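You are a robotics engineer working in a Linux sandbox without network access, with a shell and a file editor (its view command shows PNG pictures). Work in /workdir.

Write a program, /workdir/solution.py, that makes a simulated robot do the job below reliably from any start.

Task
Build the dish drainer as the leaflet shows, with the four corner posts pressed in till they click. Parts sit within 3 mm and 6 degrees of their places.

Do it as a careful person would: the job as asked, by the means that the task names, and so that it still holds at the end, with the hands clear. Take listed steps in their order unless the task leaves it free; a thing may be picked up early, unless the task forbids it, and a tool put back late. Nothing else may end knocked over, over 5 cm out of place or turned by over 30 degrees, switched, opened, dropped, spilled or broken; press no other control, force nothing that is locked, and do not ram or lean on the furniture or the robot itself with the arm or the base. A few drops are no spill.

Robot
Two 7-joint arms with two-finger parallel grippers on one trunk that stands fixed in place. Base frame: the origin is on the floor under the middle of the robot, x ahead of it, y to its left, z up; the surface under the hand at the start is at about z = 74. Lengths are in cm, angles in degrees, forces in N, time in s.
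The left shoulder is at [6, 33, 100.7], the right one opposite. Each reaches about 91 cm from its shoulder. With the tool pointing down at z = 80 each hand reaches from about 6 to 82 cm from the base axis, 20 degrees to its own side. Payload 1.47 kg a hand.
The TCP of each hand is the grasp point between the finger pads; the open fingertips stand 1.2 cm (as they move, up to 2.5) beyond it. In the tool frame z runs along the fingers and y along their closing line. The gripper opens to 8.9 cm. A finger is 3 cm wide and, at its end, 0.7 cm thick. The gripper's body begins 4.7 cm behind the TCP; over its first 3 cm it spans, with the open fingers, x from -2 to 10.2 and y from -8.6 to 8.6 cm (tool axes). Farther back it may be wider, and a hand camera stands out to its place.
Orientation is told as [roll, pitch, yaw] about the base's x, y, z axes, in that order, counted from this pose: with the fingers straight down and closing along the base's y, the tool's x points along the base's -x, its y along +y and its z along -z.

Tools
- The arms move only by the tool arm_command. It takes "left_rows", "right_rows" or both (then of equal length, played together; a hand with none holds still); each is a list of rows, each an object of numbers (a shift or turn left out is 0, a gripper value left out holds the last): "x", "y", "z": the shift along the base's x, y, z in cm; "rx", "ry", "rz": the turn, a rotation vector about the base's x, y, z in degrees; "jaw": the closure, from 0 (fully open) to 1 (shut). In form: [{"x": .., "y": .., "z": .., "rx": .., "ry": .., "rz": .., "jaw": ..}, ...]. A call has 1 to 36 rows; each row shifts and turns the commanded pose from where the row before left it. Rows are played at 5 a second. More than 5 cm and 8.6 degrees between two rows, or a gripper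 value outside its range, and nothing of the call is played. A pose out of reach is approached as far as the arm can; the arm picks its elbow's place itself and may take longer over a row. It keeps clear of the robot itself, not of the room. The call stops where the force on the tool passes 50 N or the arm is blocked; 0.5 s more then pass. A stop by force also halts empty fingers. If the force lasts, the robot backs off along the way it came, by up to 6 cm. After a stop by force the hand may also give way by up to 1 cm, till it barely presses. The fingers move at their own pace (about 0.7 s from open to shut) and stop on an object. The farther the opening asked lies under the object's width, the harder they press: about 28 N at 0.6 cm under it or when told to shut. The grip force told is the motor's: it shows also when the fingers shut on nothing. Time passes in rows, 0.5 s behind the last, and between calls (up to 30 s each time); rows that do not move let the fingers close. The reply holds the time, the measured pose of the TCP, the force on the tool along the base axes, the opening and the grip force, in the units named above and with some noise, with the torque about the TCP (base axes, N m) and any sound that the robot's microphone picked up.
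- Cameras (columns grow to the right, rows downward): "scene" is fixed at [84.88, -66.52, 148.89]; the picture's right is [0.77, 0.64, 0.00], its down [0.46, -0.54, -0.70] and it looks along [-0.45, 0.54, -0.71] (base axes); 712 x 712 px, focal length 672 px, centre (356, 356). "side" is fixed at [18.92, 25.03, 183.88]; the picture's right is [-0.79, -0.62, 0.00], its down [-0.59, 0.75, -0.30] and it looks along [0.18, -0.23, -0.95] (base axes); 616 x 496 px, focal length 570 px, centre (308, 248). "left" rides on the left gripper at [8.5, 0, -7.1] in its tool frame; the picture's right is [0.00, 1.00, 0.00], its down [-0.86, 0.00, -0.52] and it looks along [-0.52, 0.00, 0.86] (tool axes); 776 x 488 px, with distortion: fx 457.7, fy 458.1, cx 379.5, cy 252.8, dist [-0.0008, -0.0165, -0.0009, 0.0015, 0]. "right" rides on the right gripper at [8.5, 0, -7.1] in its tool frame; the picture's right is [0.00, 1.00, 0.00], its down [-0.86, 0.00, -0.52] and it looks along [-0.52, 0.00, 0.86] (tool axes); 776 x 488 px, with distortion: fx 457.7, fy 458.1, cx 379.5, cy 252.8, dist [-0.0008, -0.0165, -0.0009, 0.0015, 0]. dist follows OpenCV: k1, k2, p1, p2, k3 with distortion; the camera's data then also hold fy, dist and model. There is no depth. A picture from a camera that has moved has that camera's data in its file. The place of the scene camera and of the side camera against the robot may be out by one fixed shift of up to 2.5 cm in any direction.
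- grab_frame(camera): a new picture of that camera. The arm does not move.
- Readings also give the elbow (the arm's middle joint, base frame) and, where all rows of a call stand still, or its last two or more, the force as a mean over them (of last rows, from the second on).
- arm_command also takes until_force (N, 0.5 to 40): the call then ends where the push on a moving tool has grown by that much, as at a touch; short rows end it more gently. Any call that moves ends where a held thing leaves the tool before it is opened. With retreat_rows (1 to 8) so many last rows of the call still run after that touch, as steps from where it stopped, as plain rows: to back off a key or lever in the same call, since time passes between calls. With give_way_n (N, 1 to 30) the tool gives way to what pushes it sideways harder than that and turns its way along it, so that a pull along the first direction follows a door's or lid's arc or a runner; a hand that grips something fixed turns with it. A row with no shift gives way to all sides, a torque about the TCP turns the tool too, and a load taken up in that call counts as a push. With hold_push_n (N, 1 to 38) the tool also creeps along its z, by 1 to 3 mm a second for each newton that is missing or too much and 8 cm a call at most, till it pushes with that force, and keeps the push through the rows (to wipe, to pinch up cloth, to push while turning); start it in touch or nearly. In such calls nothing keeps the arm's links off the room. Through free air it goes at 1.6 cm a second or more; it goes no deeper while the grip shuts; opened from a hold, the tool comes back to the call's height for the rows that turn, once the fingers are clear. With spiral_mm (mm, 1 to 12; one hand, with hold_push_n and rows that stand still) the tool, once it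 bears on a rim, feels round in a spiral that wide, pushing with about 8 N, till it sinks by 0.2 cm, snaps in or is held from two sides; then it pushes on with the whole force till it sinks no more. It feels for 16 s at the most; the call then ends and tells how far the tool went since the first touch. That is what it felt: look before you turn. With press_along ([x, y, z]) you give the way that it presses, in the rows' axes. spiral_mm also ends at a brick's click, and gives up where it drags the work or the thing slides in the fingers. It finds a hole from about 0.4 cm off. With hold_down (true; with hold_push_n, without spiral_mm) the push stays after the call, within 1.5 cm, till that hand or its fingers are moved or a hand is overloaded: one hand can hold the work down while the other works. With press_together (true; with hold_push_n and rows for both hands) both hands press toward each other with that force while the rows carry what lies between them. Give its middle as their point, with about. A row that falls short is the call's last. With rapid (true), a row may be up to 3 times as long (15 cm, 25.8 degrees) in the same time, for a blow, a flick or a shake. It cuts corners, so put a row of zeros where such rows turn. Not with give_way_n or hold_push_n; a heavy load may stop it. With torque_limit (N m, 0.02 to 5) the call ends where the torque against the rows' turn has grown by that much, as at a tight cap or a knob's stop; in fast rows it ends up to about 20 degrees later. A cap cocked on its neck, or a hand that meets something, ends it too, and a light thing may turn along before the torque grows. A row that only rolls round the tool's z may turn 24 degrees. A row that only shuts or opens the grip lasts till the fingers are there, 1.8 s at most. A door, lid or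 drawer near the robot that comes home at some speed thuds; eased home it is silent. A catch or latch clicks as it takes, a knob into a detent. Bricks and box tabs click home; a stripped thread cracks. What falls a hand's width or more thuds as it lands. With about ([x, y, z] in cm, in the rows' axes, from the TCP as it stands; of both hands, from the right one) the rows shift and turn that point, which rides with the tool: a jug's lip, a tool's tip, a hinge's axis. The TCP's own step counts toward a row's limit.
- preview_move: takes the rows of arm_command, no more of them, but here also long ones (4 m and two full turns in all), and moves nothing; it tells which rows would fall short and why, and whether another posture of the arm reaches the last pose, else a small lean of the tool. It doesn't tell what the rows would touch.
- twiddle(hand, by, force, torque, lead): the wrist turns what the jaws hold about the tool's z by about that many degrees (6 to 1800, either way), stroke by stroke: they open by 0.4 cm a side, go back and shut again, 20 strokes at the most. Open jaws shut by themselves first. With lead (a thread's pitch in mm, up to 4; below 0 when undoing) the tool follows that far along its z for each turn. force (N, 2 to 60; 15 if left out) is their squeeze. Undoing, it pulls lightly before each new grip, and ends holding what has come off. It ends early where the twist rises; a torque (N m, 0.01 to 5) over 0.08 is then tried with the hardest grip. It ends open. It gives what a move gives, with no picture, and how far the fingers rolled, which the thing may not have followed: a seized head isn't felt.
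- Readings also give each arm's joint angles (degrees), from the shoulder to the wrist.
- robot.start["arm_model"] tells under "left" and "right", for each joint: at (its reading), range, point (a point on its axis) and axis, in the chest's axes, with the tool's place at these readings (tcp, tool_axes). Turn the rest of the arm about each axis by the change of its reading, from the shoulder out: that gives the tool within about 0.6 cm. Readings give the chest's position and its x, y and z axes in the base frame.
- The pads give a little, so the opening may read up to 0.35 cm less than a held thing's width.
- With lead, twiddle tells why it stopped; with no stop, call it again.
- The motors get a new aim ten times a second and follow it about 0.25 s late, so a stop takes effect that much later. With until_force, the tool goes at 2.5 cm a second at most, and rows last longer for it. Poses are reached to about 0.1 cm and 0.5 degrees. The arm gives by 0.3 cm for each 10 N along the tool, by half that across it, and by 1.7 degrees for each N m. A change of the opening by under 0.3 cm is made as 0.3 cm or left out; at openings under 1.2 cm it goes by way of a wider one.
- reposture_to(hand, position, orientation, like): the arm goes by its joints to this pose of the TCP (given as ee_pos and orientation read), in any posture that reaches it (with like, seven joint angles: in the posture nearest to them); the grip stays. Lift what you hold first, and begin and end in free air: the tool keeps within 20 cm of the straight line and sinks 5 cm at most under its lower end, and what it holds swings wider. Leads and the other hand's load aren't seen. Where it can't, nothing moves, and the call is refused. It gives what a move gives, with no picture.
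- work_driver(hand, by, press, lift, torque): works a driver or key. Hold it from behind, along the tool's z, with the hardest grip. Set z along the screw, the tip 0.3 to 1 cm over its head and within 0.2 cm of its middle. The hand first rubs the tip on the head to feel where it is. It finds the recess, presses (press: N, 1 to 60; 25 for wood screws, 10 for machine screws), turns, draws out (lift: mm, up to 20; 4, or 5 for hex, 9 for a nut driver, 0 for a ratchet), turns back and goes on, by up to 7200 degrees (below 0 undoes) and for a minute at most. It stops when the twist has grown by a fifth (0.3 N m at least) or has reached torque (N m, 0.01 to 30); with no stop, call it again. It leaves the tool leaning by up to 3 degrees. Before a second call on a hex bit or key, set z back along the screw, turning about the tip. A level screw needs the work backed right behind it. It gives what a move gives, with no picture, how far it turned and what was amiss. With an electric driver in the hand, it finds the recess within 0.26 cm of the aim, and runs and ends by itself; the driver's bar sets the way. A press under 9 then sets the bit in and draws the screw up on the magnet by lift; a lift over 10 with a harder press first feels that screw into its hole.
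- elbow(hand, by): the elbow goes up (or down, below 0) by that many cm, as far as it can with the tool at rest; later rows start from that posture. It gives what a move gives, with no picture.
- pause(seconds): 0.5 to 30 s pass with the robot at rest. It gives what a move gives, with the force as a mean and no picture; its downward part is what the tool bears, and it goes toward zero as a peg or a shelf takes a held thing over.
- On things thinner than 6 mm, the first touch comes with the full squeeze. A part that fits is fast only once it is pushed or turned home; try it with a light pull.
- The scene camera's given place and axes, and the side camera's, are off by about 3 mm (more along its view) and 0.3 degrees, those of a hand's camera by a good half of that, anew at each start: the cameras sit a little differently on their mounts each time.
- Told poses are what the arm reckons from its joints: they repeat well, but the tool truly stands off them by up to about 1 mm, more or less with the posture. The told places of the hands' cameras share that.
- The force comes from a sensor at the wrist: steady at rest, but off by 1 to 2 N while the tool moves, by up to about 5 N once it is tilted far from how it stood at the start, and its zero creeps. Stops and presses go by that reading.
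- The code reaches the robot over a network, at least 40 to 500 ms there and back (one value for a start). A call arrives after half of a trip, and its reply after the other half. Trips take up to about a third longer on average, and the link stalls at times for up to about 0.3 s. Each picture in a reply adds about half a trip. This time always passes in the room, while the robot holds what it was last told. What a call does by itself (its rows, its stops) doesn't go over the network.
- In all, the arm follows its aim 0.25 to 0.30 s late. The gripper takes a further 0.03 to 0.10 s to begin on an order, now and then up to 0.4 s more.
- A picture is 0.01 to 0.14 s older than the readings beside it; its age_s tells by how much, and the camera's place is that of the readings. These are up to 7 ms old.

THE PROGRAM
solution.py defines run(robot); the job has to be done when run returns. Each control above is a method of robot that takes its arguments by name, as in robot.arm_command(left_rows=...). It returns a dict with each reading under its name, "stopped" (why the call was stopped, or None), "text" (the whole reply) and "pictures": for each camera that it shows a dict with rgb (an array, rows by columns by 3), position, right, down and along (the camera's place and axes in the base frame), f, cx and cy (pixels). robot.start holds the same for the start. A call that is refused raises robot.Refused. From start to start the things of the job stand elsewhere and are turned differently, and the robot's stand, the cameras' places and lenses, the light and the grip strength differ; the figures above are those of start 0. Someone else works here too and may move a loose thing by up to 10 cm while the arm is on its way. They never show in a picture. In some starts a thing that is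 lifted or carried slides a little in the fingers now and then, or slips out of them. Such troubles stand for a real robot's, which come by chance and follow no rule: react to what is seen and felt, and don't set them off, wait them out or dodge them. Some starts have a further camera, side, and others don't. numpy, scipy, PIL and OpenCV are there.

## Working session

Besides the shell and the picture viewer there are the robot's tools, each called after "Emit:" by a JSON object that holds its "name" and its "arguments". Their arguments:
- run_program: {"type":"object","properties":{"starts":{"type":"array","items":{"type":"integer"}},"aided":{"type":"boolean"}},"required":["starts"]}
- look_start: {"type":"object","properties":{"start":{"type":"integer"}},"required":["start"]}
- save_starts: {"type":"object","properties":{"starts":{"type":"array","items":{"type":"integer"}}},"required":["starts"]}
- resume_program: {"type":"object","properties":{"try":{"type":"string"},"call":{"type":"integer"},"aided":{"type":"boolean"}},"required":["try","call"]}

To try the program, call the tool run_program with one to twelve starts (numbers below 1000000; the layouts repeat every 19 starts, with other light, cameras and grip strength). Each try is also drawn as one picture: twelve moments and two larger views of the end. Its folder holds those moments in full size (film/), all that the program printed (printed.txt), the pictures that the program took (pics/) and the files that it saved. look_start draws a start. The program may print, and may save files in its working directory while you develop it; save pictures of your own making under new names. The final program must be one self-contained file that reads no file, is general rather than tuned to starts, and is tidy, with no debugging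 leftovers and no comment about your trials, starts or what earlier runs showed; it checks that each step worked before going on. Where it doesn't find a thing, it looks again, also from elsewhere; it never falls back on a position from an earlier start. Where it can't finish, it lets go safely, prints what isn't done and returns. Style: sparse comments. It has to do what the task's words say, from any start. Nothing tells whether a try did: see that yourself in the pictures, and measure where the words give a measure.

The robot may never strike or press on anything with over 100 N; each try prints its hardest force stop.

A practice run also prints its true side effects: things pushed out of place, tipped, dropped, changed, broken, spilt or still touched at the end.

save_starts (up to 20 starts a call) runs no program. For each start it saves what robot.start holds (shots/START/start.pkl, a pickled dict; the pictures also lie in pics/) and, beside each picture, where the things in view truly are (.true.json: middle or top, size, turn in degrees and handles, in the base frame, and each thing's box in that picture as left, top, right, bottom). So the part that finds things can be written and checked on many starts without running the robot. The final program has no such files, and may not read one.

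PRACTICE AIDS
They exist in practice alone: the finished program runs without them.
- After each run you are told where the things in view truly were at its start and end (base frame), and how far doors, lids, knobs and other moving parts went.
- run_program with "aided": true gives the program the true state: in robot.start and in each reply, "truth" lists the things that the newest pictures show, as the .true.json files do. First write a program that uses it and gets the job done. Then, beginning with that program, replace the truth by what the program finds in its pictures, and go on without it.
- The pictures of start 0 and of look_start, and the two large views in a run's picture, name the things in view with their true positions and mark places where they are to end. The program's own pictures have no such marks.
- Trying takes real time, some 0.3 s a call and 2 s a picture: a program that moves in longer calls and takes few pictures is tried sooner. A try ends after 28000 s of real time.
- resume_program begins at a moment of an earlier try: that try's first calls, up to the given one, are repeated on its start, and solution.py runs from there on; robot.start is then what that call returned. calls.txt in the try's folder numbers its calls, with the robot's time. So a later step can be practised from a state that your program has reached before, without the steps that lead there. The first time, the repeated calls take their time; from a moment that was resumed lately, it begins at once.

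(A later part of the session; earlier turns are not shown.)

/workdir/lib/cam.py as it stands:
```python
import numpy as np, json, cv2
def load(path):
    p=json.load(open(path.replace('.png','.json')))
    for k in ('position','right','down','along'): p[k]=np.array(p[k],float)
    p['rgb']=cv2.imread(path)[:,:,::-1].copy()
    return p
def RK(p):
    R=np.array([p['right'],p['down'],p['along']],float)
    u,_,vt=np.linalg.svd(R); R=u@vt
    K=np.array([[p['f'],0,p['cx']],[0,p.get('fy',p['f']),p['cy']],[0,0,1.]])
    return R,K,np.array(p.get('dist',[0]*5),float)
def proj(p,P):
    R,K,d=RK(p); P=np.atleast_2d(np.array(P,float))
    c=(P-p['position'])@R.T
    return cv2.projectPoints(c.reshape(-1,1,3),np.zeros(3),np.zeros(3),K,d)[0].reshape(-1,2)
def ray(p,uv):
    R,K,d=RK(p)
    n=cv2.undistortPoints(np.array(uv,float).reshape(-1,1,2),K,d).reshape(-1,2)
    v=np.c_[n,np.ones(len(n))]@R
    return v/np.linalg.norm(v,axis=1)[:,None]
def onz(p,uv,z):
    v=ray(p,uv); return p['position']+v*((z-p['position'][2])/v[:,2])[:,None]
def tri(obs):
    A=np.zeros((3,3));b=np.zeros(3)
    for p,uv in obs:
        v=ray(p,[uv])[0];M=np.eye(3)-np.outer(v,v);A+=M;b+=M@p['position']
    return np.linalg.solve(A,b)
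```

```bash
cd /workdir; cat > lib/base.py <<'E'
import numpy as np, cv2, pickle
from scipy.spatial.transform import Rotation as Rot
R0 = np.diag([-1., 1., -1.])
def ori(yaw=0., pitch=0., roll=0.):
    return Rot.from_euler('z', yaw, degrees=True).as_matrix() @ Rot.from_euler('xy', [roll, pitch], degrees=True).as_matrix() @ R0
class Arm:
    def __init__(s, robot, side):
        s.robot, s.side = robot, side
        s.take(robot.start); s.cp, s.cR = s.p.copy(), s.R.copy()
    def take(s, r):
        s.r = r
        s.p = np.array(r[s.side + '_ee_pos'], float)
        s.R = Rot.from_euler('xyz', r[s.side + '_orientation'], degrees=True).as_matrix() @ R0
        s.f = np.array(r[s.side + '_contact_force']); s.w = r[s.side + '_grip_width']
    def rows(s, p, R=None, step=4.5, n=None):
        R = s.cR if R is None else R
        d = np.array(p, float) - s.cp
        rv = Rot.from_matrix(R @ s.cR.T).as_rotvec(degrees=True)
        n = n or int(max(1, np.ceil(np.linalg.norm(d) / step), np.ceil(np.linalg.norm(rv) / 8)))
        s.cp, s.cR = np.array(p, float), R
        return [dict(zip(('x', 'y', 'z', 'rx', 'ry', 'rz'), map(float, np.r_[d, rv] / n))) for _ in range(n)]
    def cmd(s, rows, **k):
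        for i in range(0, len(rows), 36):
            r = s.robot.arm_command(**{s.side + '_rows': rows[i:i + 36]}, **k); s.take(r)
        return r
    def go(s, p, R=None, step=4.5, **k):
        r = s.cmd(s.rows(p, R, step), **k)
        print(s.side, 'go', np.round(p, 2), '->', s.p, r[s.side + '_orientation'], s.f, r['stopped'], list(r.get('pictures', {})))
        return r
    def jaw(s, w):
        return s.cmd([{'jaw': float(np.clip(1 - w / 8.9, 0, 1))}])
    def snap(s):
        r = s.robot.grab_frame(camera=s.side)
        return r
E
cat lib/base.py > solution.py; cat >> solution.py <<'E'
def run(robot):
    L,R=Arm(robot,'left'),Arm(robot,'right')
    R.go([42,-40,108])
    Rt=ori(0,-27)
    n=np.array([-0.85,0,0.53]); up=np.array([0.53,0,0.85])
    def camat(A,c,Rt):
        r=A.go(c-Rt@np.array([8.5,0,-7.1]),Rt); r=A.snap(); return r
    o=np.array([68,-1.5,74.])
    r=camat(L,o+up*17+n*36,Rt); print(r.keys()); print(r['text'])
    for h in (22,13):
        for y in (11,0,-11):
            camat(L,o+up*h+n*19+[0,y,0],Rt)
    camat(L,o+up*9+n*21+[0,-9,0],Rt)
    camat(L,o+up*9+n*21+[0,9,0],Rt)
    L.go([45,0,105],ori())
    for p in ([45,0,92],[52,0,90],[45,-9,86],[52,27,95],[42,27,88]):
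        r=L.go(p); L.snap()
    print(r['text'])
    L.go([42,30,108])
    for p in ([45,-35,98],[38,-28,91],[55,-28,92],[42,-38,92],[58,-38,94],[42,-45,92]):
        R.go(p); R.snap()
    print(robot.start.get('truth'))
E
```

```text
(no output)
```

Emit:
{"name": "run_program", "arguments": {"starts": [0], "aided": true}}

```text
start 0: the program ran to its end; ended at 48 s after 43 calls; force stops 0; side effects: none; picture: runs/002_start0/film.png
truly, at the start (base frame, cm): drainer base middle [49.5, -2.0, 75.2], turned -91.0 degrees; hoop runner middle [53.4, 44.5, 75.4], turned -157.0 degrees; hoop runner middle [39.9, 25.9, 75.8], turned -117.0 degrees; plate hoop middle [55.4, 38.2, 79.4], turned -91.0 degrees; plate hoop middle [55.3, 34.1, 79.4], turned -91.0 degrees; plate hoop middle [55.3, 30.0, 79.4], turned -91.0 degrees; plate hoop middle [55.2, 25.9, 79.4], turned -91.0 degrees; plate hoop middle [55.1, 21.8, 79.4], turned -91.0 degrees; plate hoop middle [55.0, 17.7, 79.4], turned -91.0 degrees; side rail middle [48.1, -47.0, 75.7], turned -2.0 degrees; side rail middle [48.3, -42.2, 75.7], turned -2.0 degrees; cup peg middle [38.1, -29.0, 78.6], turned -92.0 degrees; cup peg middle [45.1, -29.2, 78.6], turned -92.0 degrees; cup peg middle [52.1, -29.4, 78.6], turned -92.0 degrees; cup peg middle [59.1, -29.6, 78.6], turned -92.0 degrees; cutlery holder middle [54.4, -36.0, 79.2], turned -92.0 degrees
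truly, at the end (base frame, cm): drainer base middle [49.5, -2.0, 75.2], turned -91.0 degrees; hoop runner middle [53.4, 44.5, 75.4], turned -157.0 degrees; hoop runner middle [39.9, 25.9, 75.8], turned -117.0 degrees; plate hoop middle [55.4, 38.2, 79.4], turned -91.0 degrees; plate hoop middle [55.3, 34.1, 79.4], turned -91.0 degrees; plate hoop middle [55.3, 30.0, 79.4], turned -91.0 degrees; plate hoop middle [55.2, 25.9, 79.4], turned -91.0 degrees; plate hoop middle [55.1, 21.8, 79.4], turned -91.0 degrees; plate hoop middle [55.0, 17.7, 79.4], turned -91.0 degrees; side rail middle [48.1, -47.0, 75.7], turned -2.0 degrees; side rail middle [48.3, -42.2, 75.7], turned -2.0 degrees; cup peg middle [38.1, -29.0, 78.6], turned -92.0 degrees; cup peg middle [45.1, -29.2, 78.6], turned -92.0 degrees; cup peg middle [52.1, -29.4, 78.6], turned -92.0 degrees; cup peg middle [59.1, -29.6, 78.6], turned -92.0 degrees; cutlery holder middle [54.4, -36.0, 79.2], turned -92.0 degrees
2 -0.3] None []
right go [ 55 -28  92] -> [ 54.98 -28.05  91.98] [0.0, 0.2, 0.0] [ 0.2 -0.1 -0.4] None []
right go [ 42 -38  92] -> [ 41.99 -38.02  92.06] [0.0, -0.2, 0.1] [-0.3  0.2 -0.6] None []
right go [ 58 -38  94] -> [ 57.96 -38.02  93.98] [-0.1, 0.1, 0.1] [-0.1 -0.3 -0.4] None []
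right go [ 42 -45  92] -> [ 41.96 -44.95  92.03] [-0.1, -0.3, 0.1] [ 0.1  0.5 -0.2] None []
[{'name': 'drainer base', 'centre': [49.5, -2.0, 75.2], 'size': [28.0, 20.0, 2.5], 'yaw': -91.0, 'tilt': 0, 'foot_top_z': [74.0, 76.5]}, {'name': 'hoop runner', 'centre': [53.4, 44.5, 75.4], 'size': [17.6, 2.0, 1.6], 'yaw': -157.0, 'tilt': 7, 'foot_top_z': [74.0, 76.7]}, {'name': 'hoop runner', 'centre': [39.9, 25.9, 75.8], 'size': [17.6, 2.0, 1.6], 'yaw': -117.0, 'tilt': 0, 'foot_top_z': [75.0, 76.6]}, {'name': 'plate hoop', 'centre': [55.4, 38.2, 79.4], 'size': [0.6, 8.7, 8.4], 'yaw': -91.0, 'tilt': 0, 'foot_top_z': [75.2, 83.6]}, {'name': 'plate hoop', 'centre': [55.3, 34.1, 79.4], 'size': [0.6, 8.7, 8.4], 'yaw': -91.0, 'tilt': 0, 'foot_top_z': [75.2, 83.6]}, {'name': 'plate hoop', 'centre': [55.3, 30.0, 79.4], 'size': [0.6, 8.7, 8.4], 'yaw': -91.0, 'tilt': 0, 'foot_top_z': [75.2, 83.6]}, {'name': 'plate hoop', 'centre': [55.2, 25.9, 79.4], 'size': [0.6, 8.7, 8.4], 'yaw': -91.0, 'tilt': 0, 'foot_top_z': [75.2, 83.6]}, {'name': 'plate hoop', 'centre': [55.1, 21.8, 79.4], 'size': [0.6, 8.7, 8.4], 'yaw': -91.0, 'tilt': 0, 'foot_top_z': [75.2, 83.6]}, {'name': 'plate hoop', 'centre': [55.0, 17.7, 79.4], 'size': [0.6, 8.7, 8.4], 'yaw': -91.0, 'tilt': 0, 'foot_top_z': [75.2, 83.6]}, {'name': 'side rail', 'centre': [48.1, -47.0, 75.7], 'size': [27.0, 1.8, 1.4], 'yaw': -2.0, 'tilt': 0, 'foot_top_z': [75.0, 76.4]}, {'name': 'side rail', 'centre': [48.3, -42.2, 75.7], 'size': [27.0, 1.8, 1.4], 'yaw': -2.0, 'tilt': 0, 'foot_top_z': [75.0, 76.4]}, {'name': 'cup peg', 'centre': [38.1, -29.0, 78.6], 'size': [1.3, 1.3, 6.4], 'yaw': -92.0, 'tilt': 0, 'foot_top_z': [75.4, 81.8]}, {'name': 'cup peg', 'centre': [45.1, -29.2, 78.6], 'size': [1.3, 1.3, 6.4], 'yaw': -92.0, 'tilt': 0, 'foot_top_z': [75.4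, 81.8]}, {'name': 'cup peg', 'centre': [52.1, -29.4, 78.6], 'size': [1.3, 1.3, 6.4], 'yaw': -92.0, 'tilt': 0, 'foot_top_z': [75.4, 81.8]}, {'name': 'cup peg', 'centre': [59.1, -29.6, 78.6], 'size': [1.3, 1.3, 6.4], 'yaw': -92.0, 'tilt': 0, 'foot_top_z': [75.4, 81.8]}, {'name': 'cutlery holder', 'centre': [54.4, -36.0, 79.2], 'size': [5.0, 8.5, 8.5], 'yaw': -92.0, 'tilt': 0, 'foot_top_z': [75.0, 83.5]}]
```

```bash
cd /workdir; ls runs/002_start0 runs/002_start0/pics | grep -v json; head -c 3500 runs/002_start0/printed.txt; head -8 runs/002_start0/calls.txt
```

```text
runs/002_start0:
calls.txt
film
film.png
pics
printed.txt
solution.py

runs/002_start0/pics:
000_left.png
000_right.png
000_scene.png
000_side.png
003_left.png
006_left.png
008_left.png
010_left.png
013_left.png
015_left.png
017_left.png
020_left.png
022_left.png
026_left.png
028_left.png
030_left.png
033_left.png
035_left.png
039_right.png
041_right.png
043_right.png
046_right.png
048_right.png
050_right.png
right go [ 42 -40 108] -> [ 41.94 -40.08 107.99] [0.1, 0.0, 0.1] [-0.2  0.5  0. ] None []
left go [ 57.21  -1.5  105.06] -> [ 57.21  -1.55 105.06] [0.0, -26.9, 0.0] [0.4 0.3 0.6] None []
dict_keys(['stopped', 'text', 'taken', 'truth', 'pictures'])
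taken
left go [ 74.31   9.5  100.3 ] -> [ 74.28   9.43 100.48] [-0.2, -26.9, 0.0] [ 0.1 -0.5  0.9] None []
left go [ 74.31  -1.5  100.3 ] -> [ 74.32  -1.43 100.38] [0.0, -27.0, 0.0] [-0.1 -0.2  0.5] None []
left go [ 74.31 -12.5  100.3 ] -> [ 74.1   -6.25 100.2 ] [0.0, -26.9, 0.0] [ 0.2  0.  -0.2] None []
left go [69.54  9.5  92.65] -> [69.34 15.59 92.61] [0.0, -26.9, 0.0] [0.  0.1 0.3] None []
left go [69.54 -1.5  92.65] -> [69.4   4.83 92.6 ] [-0.1, -27.0, 0.1] [-0.1  0.   0.2] None []
left go [ 69.54 -12.5   92.65] -> [69.31 -6.23 92.57] [0.0, -26.9, 0.0] [-0.2 -0.3  0.1] None []
left go [ 65.72 -10.5   90.31] -> [65.5  -4.38 90.11] [0.0, -26.9, 0.0] [ 0.2 -0.1  0.6] None []
left go [65.72  7.5  90.31] -> [65.36 13.55 90.08] [-0.2, -26.9, -0.1] [-0.4 -0.2  0.4] None []
left go [ 45   0 105] -> [ 44.87   6.15 104.91] [-0.3, 0.0, 0.0] [-0.3  0.3  0.3] None []
left go [45  0 92] -> [44.88  6.17 91.98] [-0.2, 0.1, 0.1] [0.  0.1 0.4] None []
left go [52  0 90] -> [51.76  6.14 89.97] [-0.2, 0.1, 0.0] [-0.1  0.1  0.1] None []
left go [45 -9 86] -> [44.83 -2.78 86.02] [-0.1, 0.1, 0.2] [0.2 0.7 0.3] None []
left go [52 27 95] -> [51.8  33.14 95.  ] [-0.2, 0.1, 0.0] [0.  0.1 0.1] None []
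left go [42 27 88] -> [41.93 33.24 87.96] [-0.2, 0.1, 0.0] [ 0.1 -0.1  0.3] None []
time: 35.0
left_ee_pos: [41.93, 33.24, 87.96]
left_orientation: [-0.2, 0.1, 0.0]
left_contact_force: [0.1, -0.1, 0.3]
left_moment: [0.01, 0.01, 0.01]
left_grip_width: 8.88
left_grip_force: 0.0
left_joint angles: [59.6, -26.3, -58.9, 145.6, -28.3, 52.4, -158.2]
left_elbow: [4.5, 44.39, 128.19]
right_ee_pos: [41.96, -40.05, 107.97]
right_orientation: [-0.1, 0.0, 0.1]
right_contact_force: [-0.2, -0.1, -0.2]
right_moment: [0.02, -0.03, 0.01]
right_grip_width: 8.88
right_grip_force: 0.1
right_joint angles: [67.2, -46.6, -51.2, 117.2, -34.7, 95.2, -156.9]
right_elbow: [2.41, -52.09, 123.18]
left joints allow a turn about the tool's z of: [40.0, -350.0]
chest position: [-0.01, 0.0, 100.71]
chest axes: [[1.0, 0.0, 0.0], [0.0, 1.0, 0.0], [0.0, 0.0, 1.0]]
left go [ 42  30 108] -> [ 41.93  36.17 107.96] [-0.2, 0.0, 0.0] [ 0.2 -0.1  0.1] None []
right go [ 45 -35  98] -> [ 44.91 -35.07  97.99] [-0.2, 0.3, 0.0] [ 0.1 -0.4 -0.5] None []
right go [ 38 -28  91] -> [ 37.95 -28.08  91.02] [-0.2, -0.1, 0.0] [-0.3 -0.2 -0.3] None []
right go [ 55 -28  92] -> [ 54.98 -28.05  91.98] [0.0, 0.2, 0.0] [ 0.2 -0.1 -0.4] None []
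right go [ 42 -38  92] -> [ 41.99 -38.02  92.06] [0.0, -0.2, 0.1] [-0.3  0.2 -0.6] None []
right go [ 58 -38  94] -> [ 57.96 -38.02  93.98] [-0.1, 0.1, 0.1] [-0.1 -0.3 -0.4] None []
right go [ 42 -45  92] -> [ 41.96 -44.95  92.03] [-0.1, -0.3, 0.1] [ 0.1  0.5 -0.2] None []
[{'name': 'drainer base', 'centre': [49.5, -2.0, 75.2], 'size': [28.0, 20.0, 2.5], 'yaw': -91.0, 'tilt': 0, 'foot_top_z': [74.0, 76.5]}, {'name': 'hoop runner', 'centre': [53.4, 44.5, 75.4], 'size': [17.6, 2.0, 1.6], 'yaw': -157.0, 'tilt': 7, 'foot_top_z': [74.0, 76.7]}, {'name': 'hoop runner', 'centre': [39.9, 25.9, 75.8], 'size': [17.6, 2.0, 1.6], 'yaw': -117.0, 'tilt': 0, 'foot_top_z': [75.0, 76.6]}, {'name': 'plate hoop', 'centre': [55.4, 38.2, 79.4], 'size': [0.6, 8.7, 8.4], 'yaw': -91.0, 'tilt': 0, 'foot_top_z': [75.2, 83.6]}, {'name': 'plate hoop', 'centre': [551 1.8 s arm_command
2 3.8 s arm_command
3 4.0 s grab_frame
4 5.9 s arm_command
5 6.1 s grab_frame
6 8.3 s arm_command
7 8.5 s grab_frame
8 9.8 s arm_command
```

```bash
cd /workdir; cat > lib/mont.py <<'E'
import sys,cv2,numpy as np
def mont(out,ims,cols=2,scale=1.0):
    ims=[cv2.imread(i) if isinstance(i,str) else i for i in ims]
    h=max(i.shape[0] for i in ims);w=max(i.shape[1] for i in ims)
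    ims=[cv2.copyMakeBorder(i,0,h-i.shape[0],0,w-i.shape[1],cv2.BORDER_CONSTANT) for i in ims]
    while len(ims)%cols: ims.append(np.zeros_like(ims[0]))
    m=np.vstack([np.hstack(ims[k:k+cols]) for k in range(0,len(ims),cols)])
    if scale!=1: m=cv2.resize(m,None,fx=scale,fy=scale,interpolation=cv2.INTER_AREA if scale<1 else cv2.INTER_CUBIC)
    cv2.imwrite(out,m)
if __name__=='__main__':
    mont(sys.argv[1],sys.argv[4:],int(sys.argv[2]),float(sys.argv[3]))
E
python3 - <<'E'
import sys; sys.path.insert(0,'lib')
from mont import *
d='runs/002_start0/pics/'
mont('v/a.png',[cv2.imread(d+f'{k:03d}_left.png')[::-1,::-1] for k in (6,10,13,17,22,20)],2,1.2)
E
```

```text
(no output)
```

View /workdir/v/a.png

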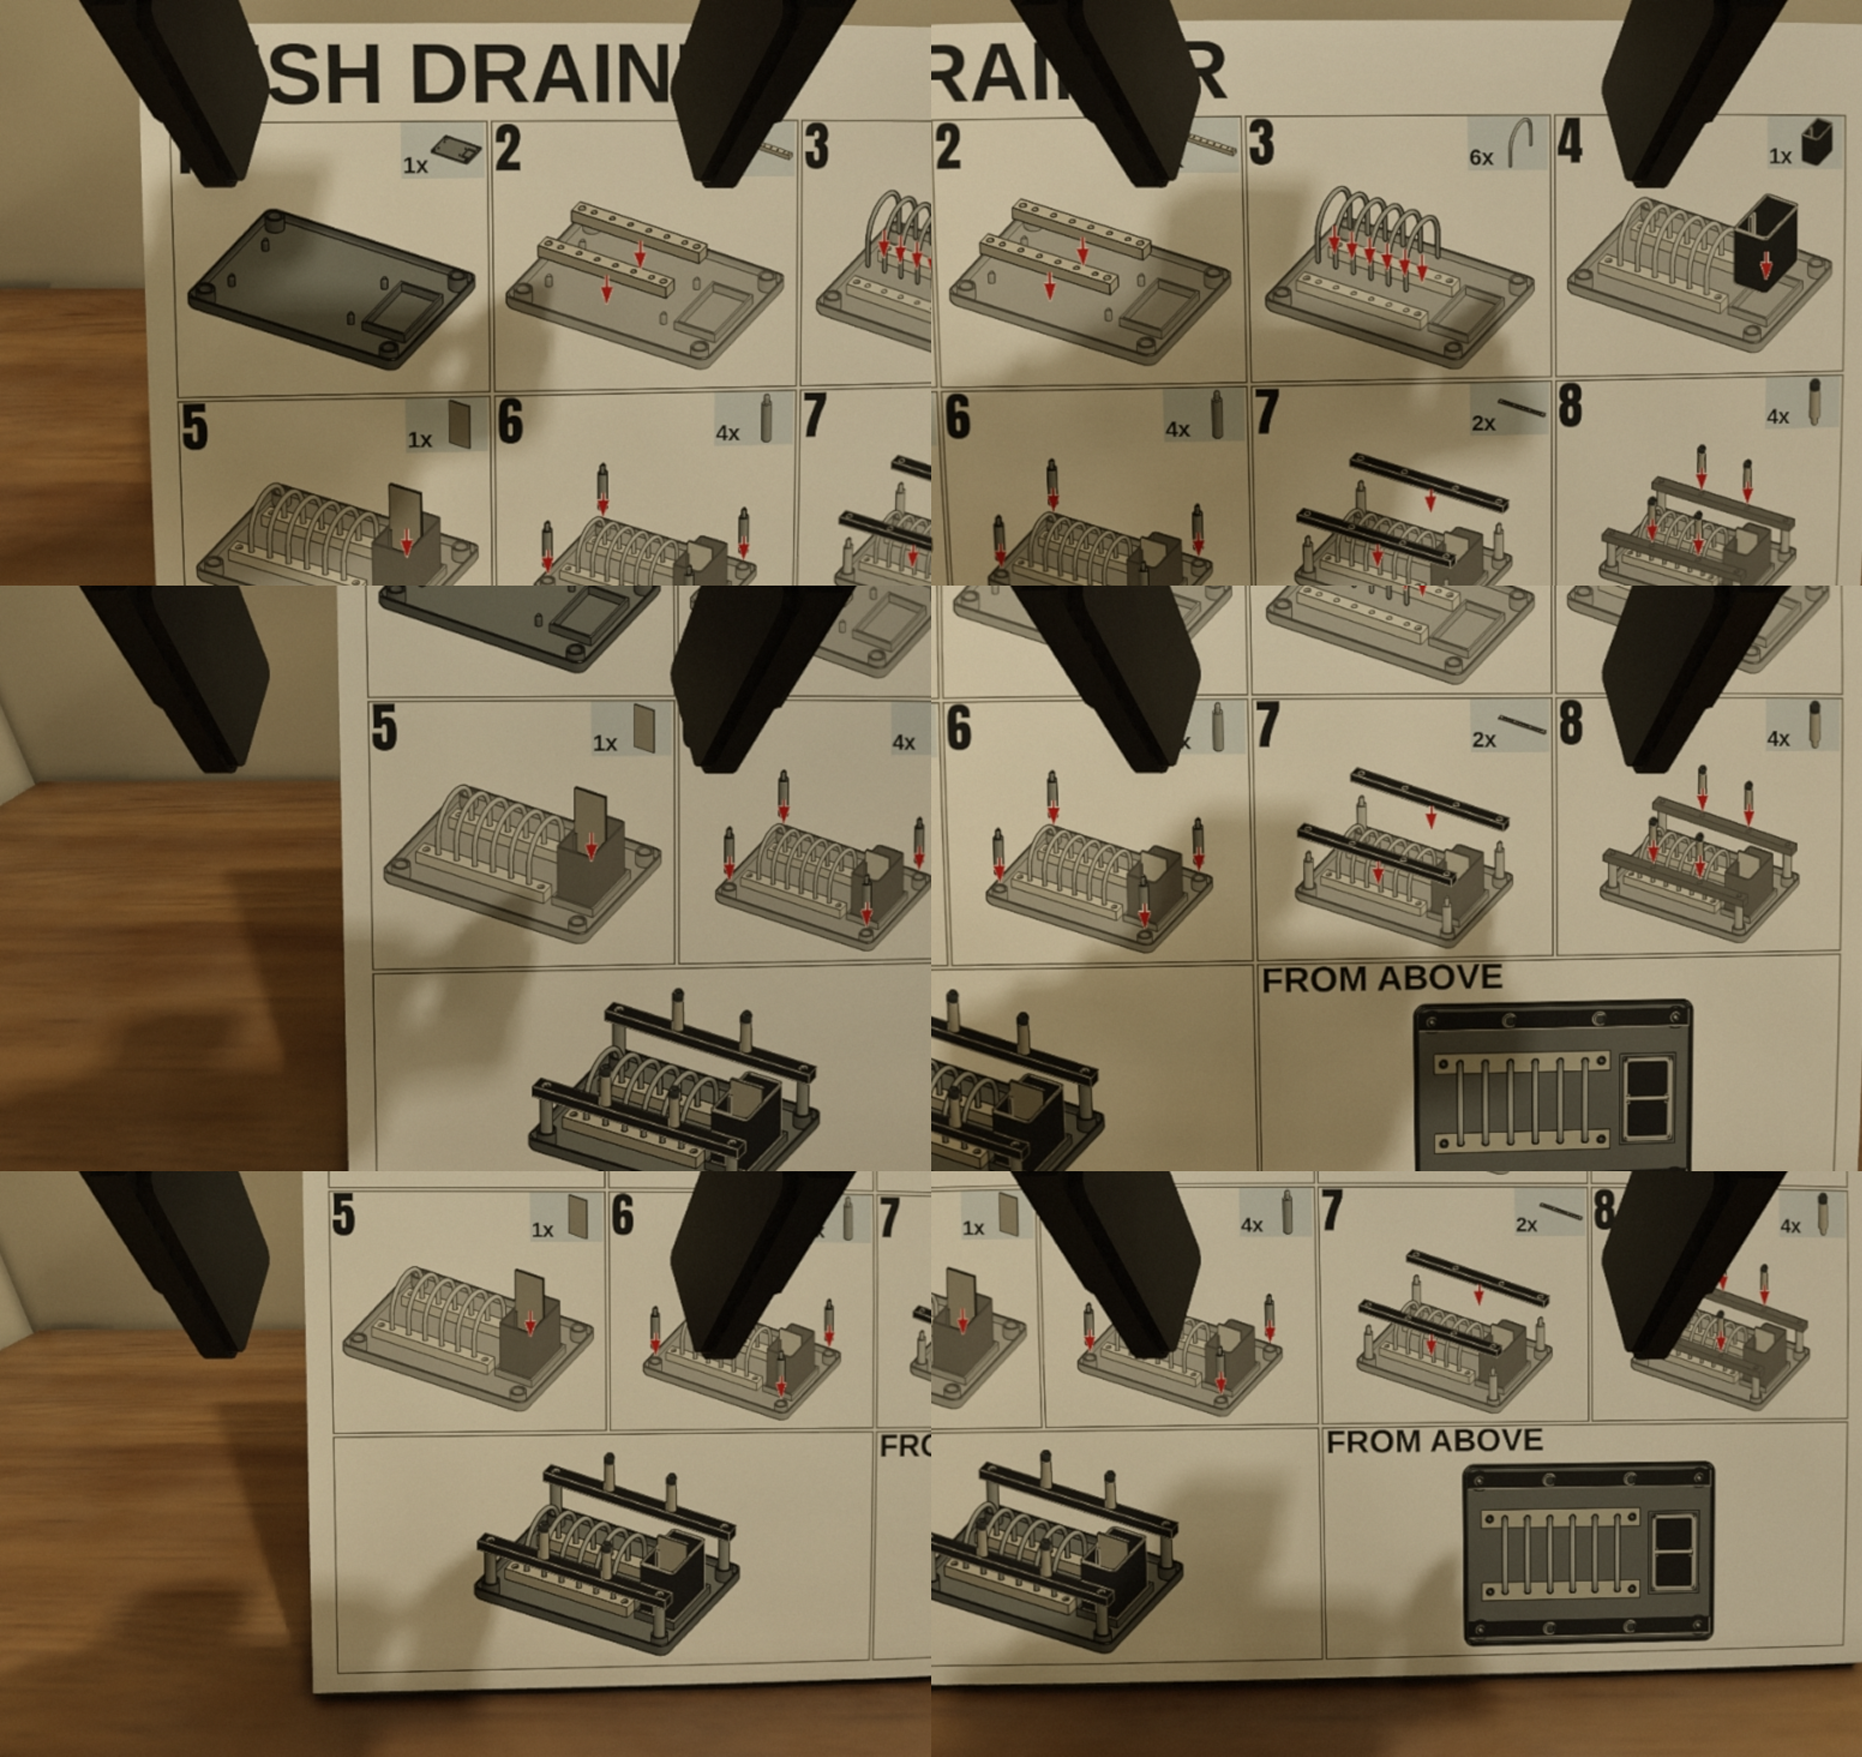

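```bash
cd /workdir; d=runs/002_start0/pics; python3 lib/mont.py v/a.png 2 1.2 $d/028_left.png $d/030_left.png $d/033_left.png $d/035_left.png; python3 lib/mont.py v/b.png 2 1.2 $d/039_right.png $d/041_right.png $d/043_right.png $d/046_right.png $d/048_right.png $d/050_right.png
```

```text
(no output)
```

View /workdir/v/a.png

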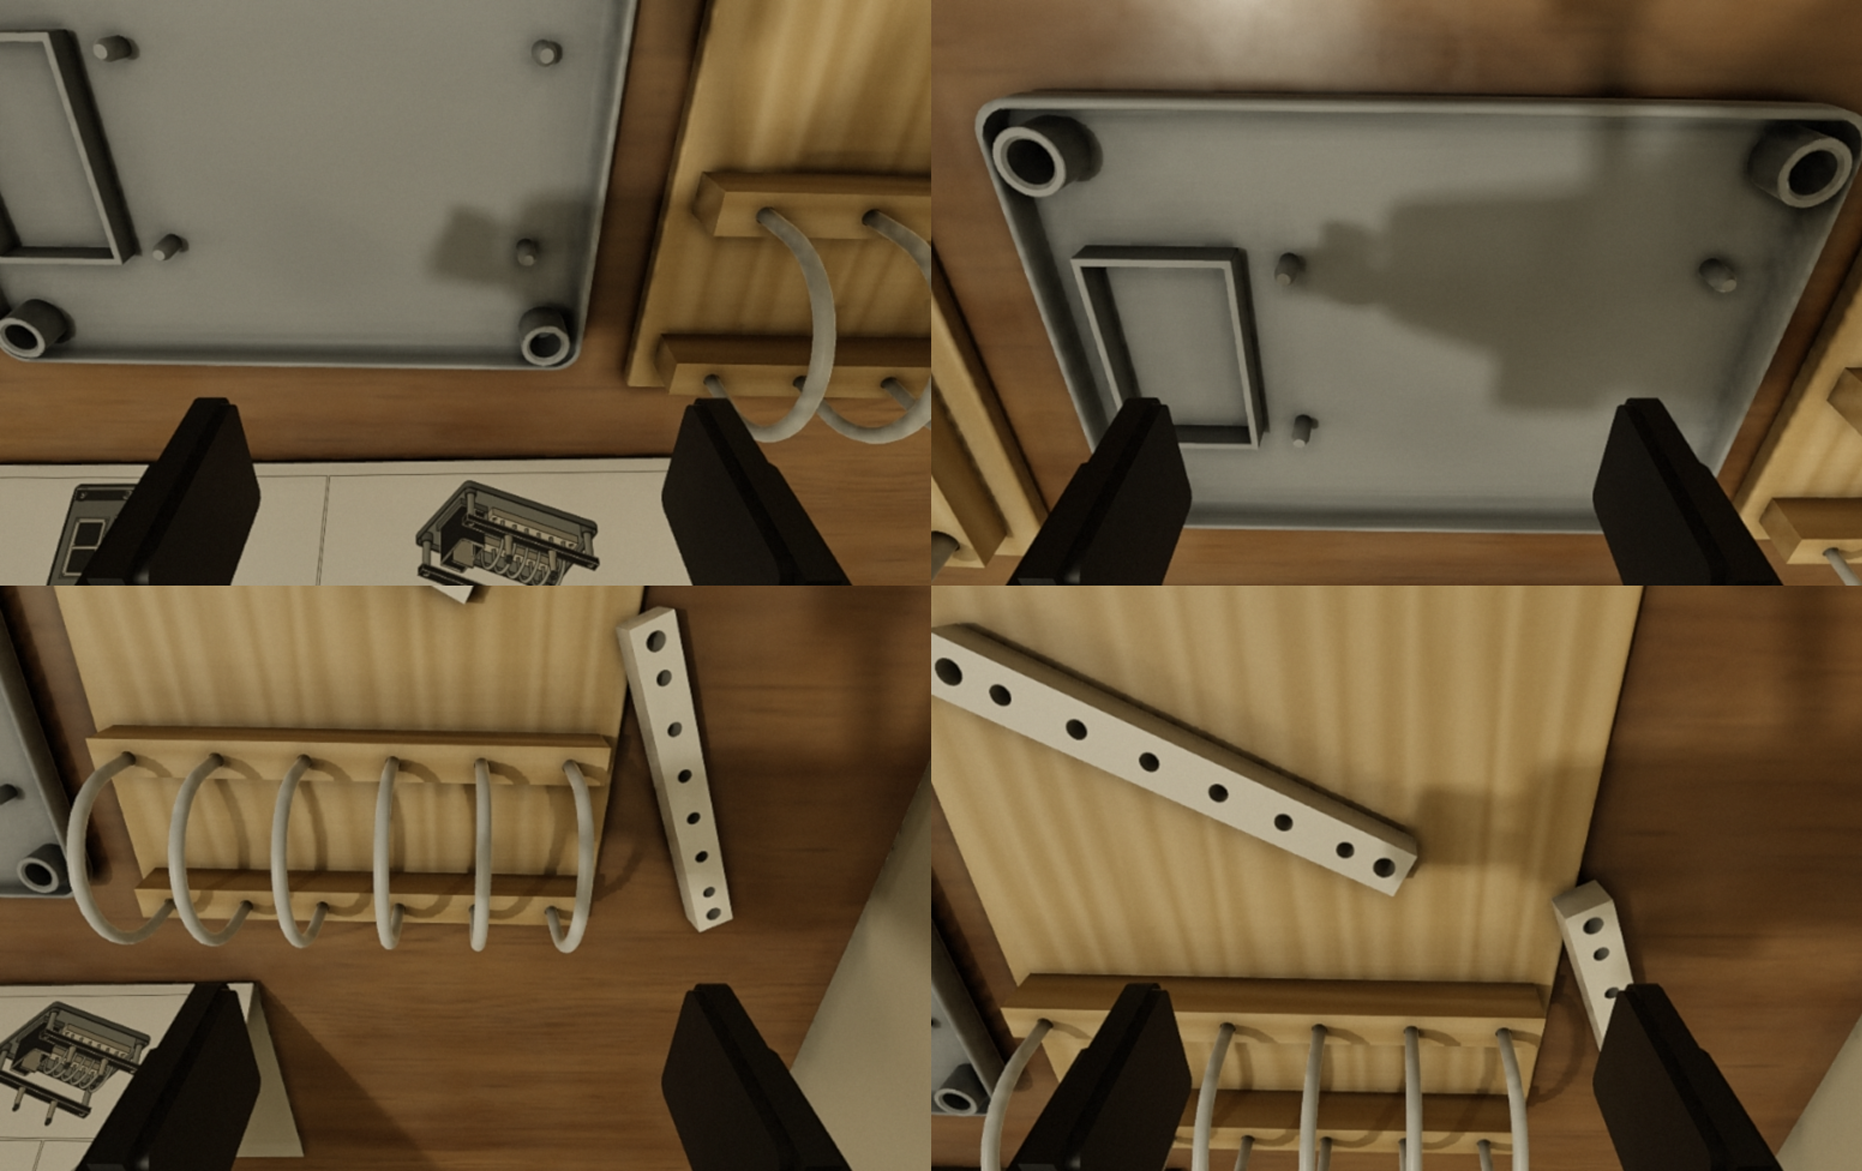

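View /workdir/v/b.png

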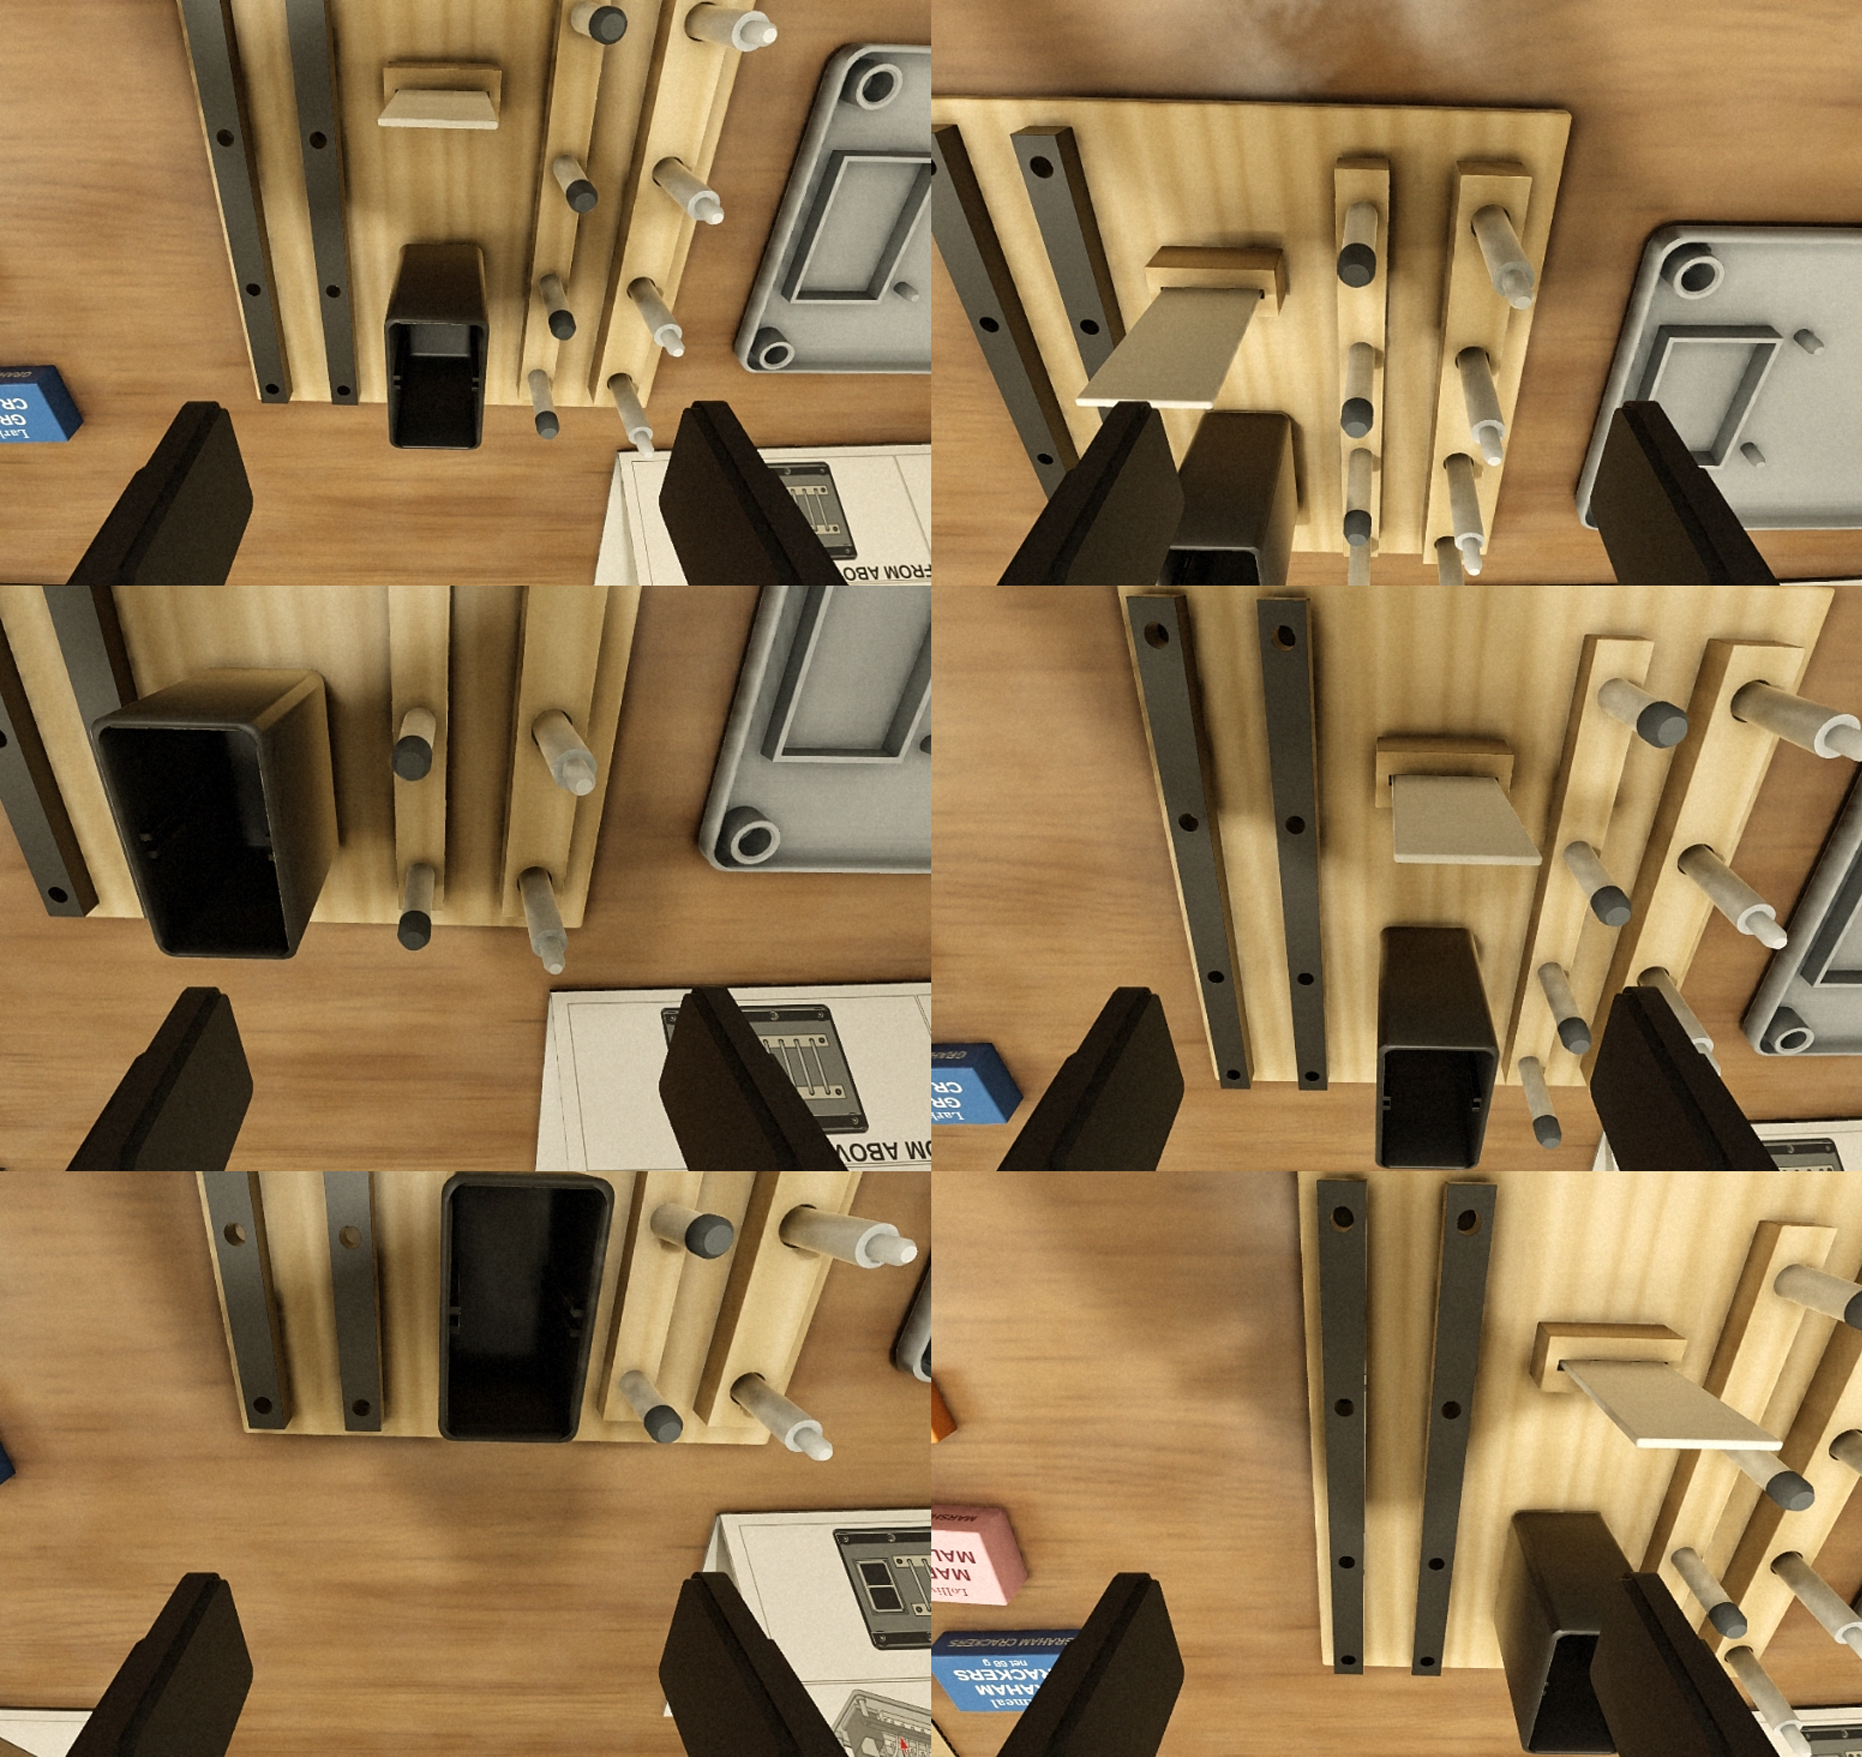

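```bash
cd /workdir; python3 - <<'E'
import sys; sys.path.insert(0,'/workdir/lib')
from cam import *
np.set_printoptions(precision=2,suppress=True)
d='runs/002_start0/pics/'
P={k:load(d+f'{k:03d}_left.png') for k in (0,26,28,30,33,35)}
P.update({k:load(d+f'{k:03d}_right.png') for k in (39,41,43,46,48,50)})
off={28:(0,0),30:(931,0),33:(0,586),35:(931,586),39:(0,0),41:(931,0),43:(0,586),46:(931,586),48:(0,1171),50:(931,1171)}
def T(name,**o):
    obs=[]
    for k,uv in o.items():
        k=int(k[1:]); uv=((uv[0]-off[k][0])/1.2,(uv[1]-off[k][1])/1.2) if k else uv
        obs.append((P[k],uv))
    x=tri(obs); e=[np.linalg.norm(proj(p,x)[0]-uv) for p,uv in obs]
    print(name,x,np.round(e,1)); return x
T('pin a',p28=(100,51),p30=(1283,277))
T('pin b',p28=(160,253),p30=(1299,441))
T('pin c',p28=(547,54),p30=(1727,283))
T('sock nr',p30=(1030,162),p0=(118,133))
T('sock nl',p30=(1815,172),p0=(404,134))
T('sock fl',p28=(544,344),p33=(39,876))
T('frame o1',p28=(48,32),p30=(1236,262))
T('frame o2',p28=(123,263),p30=(1259,447))
T('hoop hole n1',p28=(766,215),p33=(127,760),p35=(1045,1025))
T('hoop hole f1',p28=(712,380),p33=(170,904))
T('hoop hole n6',p33=(570,765),p35=(1504,1033))
T('rack corner',p33=(611,748),p35=(1547,1019))
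T('rack corner',p33=(87,738),p35=(1002,1008),p28=(721,192))
T('runner h1',p33=(656,640),p35=(1593,925))
T('runner h2',p33=(664,677),p35=(1601,953))
for uv in [(949,671),(1000,695),(1076,729),(1149,762),(1218,792),(1283,822),(1345,850),(1384,867),(1417,856),(1396,895)]:
    print(onz(P[35],[((uv[0]-931)/1.2,(uv[1]-586)/1.2)],76.6))
T('post1 top',p39=(769,34),p41=(1523,299))
T('post2 top',p39=(715,215),p41=(1494,459),p46=(1779,941))
T('post3 top',p39=(677,351),p43=(584,786),p48=(909,1250))
T('post4 top',p43=(556,967),p48=(824,1453))
T('post3 shoulder',p43=(576,774),p48=(877,1247))
T('peg3 top',p43=(411,762),p48=(712,1237),p39=(563,327))
T('div top a',p39=(378,125),p41=(1077,404),p46=(1395,860),p50=(1638,1445))
T('div top b',p39=(498,127),p41=(1211,405),p46=(1541,862),p50=(1781,1447))
T('divblock a',p41=(1146,266),p46=(1377,754),p50=(1536,1342))
T('divblock b',p41=(1276,267),p46=(1513,755),p50=(1685,1340))
T('divblock c',p41=(1270,316),p39=(501,108))
T('postbar a',p41=(1460,176),p46=(1723,643))
T('postbar b',p41=(1531,177),p46=(1803,646))
T('pegbar a',p41=(1336,169),p46=(1586,638),p50=(1760,1221))
T('pegbar b',p41=(1388,170),p46=(1652,640),p50=(1837,1226))
T('rail h1',p41=(1040,166),p46=(1283,635),p50=(1468,1220))
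T('rail h2',p41=(1090,326),p46=(1295,824),p50=(1451,1410),p39=(318,140))
T('rail h3',p48=(350,1236),p46=(1305,979),p50=(1436,1563),p39=(333,291))
T('rail h4',p48=(361,1407),p46=(1311,1076),p50=(1426,1661),p39=(344,391))
print('board R',onz(P[41],[((1572-931)/1.2,112/1.2)],75),onz(P[48],[(243/1.2,(1432-1171)/1.2),(767/1.2,(1445-1171)/1.2)],75))
print('board L',onz(P[0],[(469,19),(440,309)],75),onz(P[33],[(589/1.2,(926-586)/1.2)],75))
E
```

```text
pin a [45.54 -6.59 75.82] [1. 1.]
pin b [53.54 -6.65 75.81] [0. 0.]
pin c [45.74  9.3  75.8 ] [0. 0.]
sock nr [ 41.41 -14.39  75.65] [0.2 0.1]
sock nl [41.49 10.63 76.08] [2.4 1. ]
sock fl [58.07 10.17 76.11] [0.5 0.4]
frame o1 [44.88 -8.15 75.98] [1.3 1.3]
frame o2 [54.08 -8.49 75.67] [0.4 0.4]
hoop hole n1 [51.2  17.89 77.32] [0.5 0.6 0.7]
hoop hole f1 [59.14 17.74 77.32] [0.3 0.3]
hoop hole n6 [51.4  38.38 77.45] [0.3 0.3]
rack corner [50.64 40.18 77.37] [0.4 0.4]
rack corner [50.34 16.11 77.07] [1.6 1.5 1. ]
runner h1 [46.25 41.63 76.52] [0.2 0.2]
runner h2 [47.76 42.29 76.42] [0.2 0.2]
[[36.41 19.15 76.6 ]]
[[37.17 20.58 76.6 ]]
[[38.29 22.78 76.6 ]]
[[39.43 25.   76.6 ]]
[[40.51 27.22 76.6 ]]
[[41.67 29.42 76.6 ]]
[[42.8  31.64 76.6 ]]
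[[43.53 33.11 76.6 ]]
[[43.05 34.35 76.6 ]]
[[44.78 33.58 76.6 ]]
post1 top [ 38.26 -23.8   83.02] [0.2 0.2]
post2 top [ 45.16 -24.09  83.19] [1.7 1.3 0.7]
post3 top [ 52.2  -24.27  83.25] [1.  2.4 1.8]
post4 top [ 59.28 -24.39  83.13] [0.4 0.4]
post3 shoulder [ 52.35 -24.2   81.78] [1.8 1.8]
peg3 top [ 52.13 -29.55  81.25] [1.6 0.9 0.5]
div top a [ 40.98 -37.82  84.95] [1.8 0.6 0.9 1.4]
div top b [ 41.06 -33.58  84.91] [1.4 0.9 0.7 0.8]
divblock a [ 40.57 -38.67  76.36] [2.  4.1 3.1]
divblock b [ 40.37 -32.88  76.9 ] [1.1 0.6 0.9]
divblock c [ 41.77 -33.01  78.52] [0.3 0.2]
postbar a [ 36.34 -25.22  76.34] [2.8 3. ]
postbar b [ 36.3  -22.45  76.8 ] [1.4 1.5]
pegbar a [ 36.24 -30.27  75.44] [4.7 1.6 3.9]
pegbar b [ 36.11 -28.09  76.56] [1.1 1.1 1. ]
rail h1 [ 35.98 -41.99  76.45] [0.9 1.  0.6]
rail h2 [ 43.76 -42.2   76.36] [0.4 0.8 0.7 0.9]
rail h3 [ 52.71 -42.45  76.39] [0.3 0.3 0.8 0.6]
rail h4 [ 60.49 -42.68  76.31] [0.6 0.4 0.3 0.8]
board R [[ 34.27 -20.65  75.  ]] [[ 62.5  -49.34  75.  ]
 [ 63.25 -21.44  75.  ]]
board L [[32.62 15.52 75.  ]
 [61.27 15.21 75.  ]] [[62.09 41.07 75.  ]]
```

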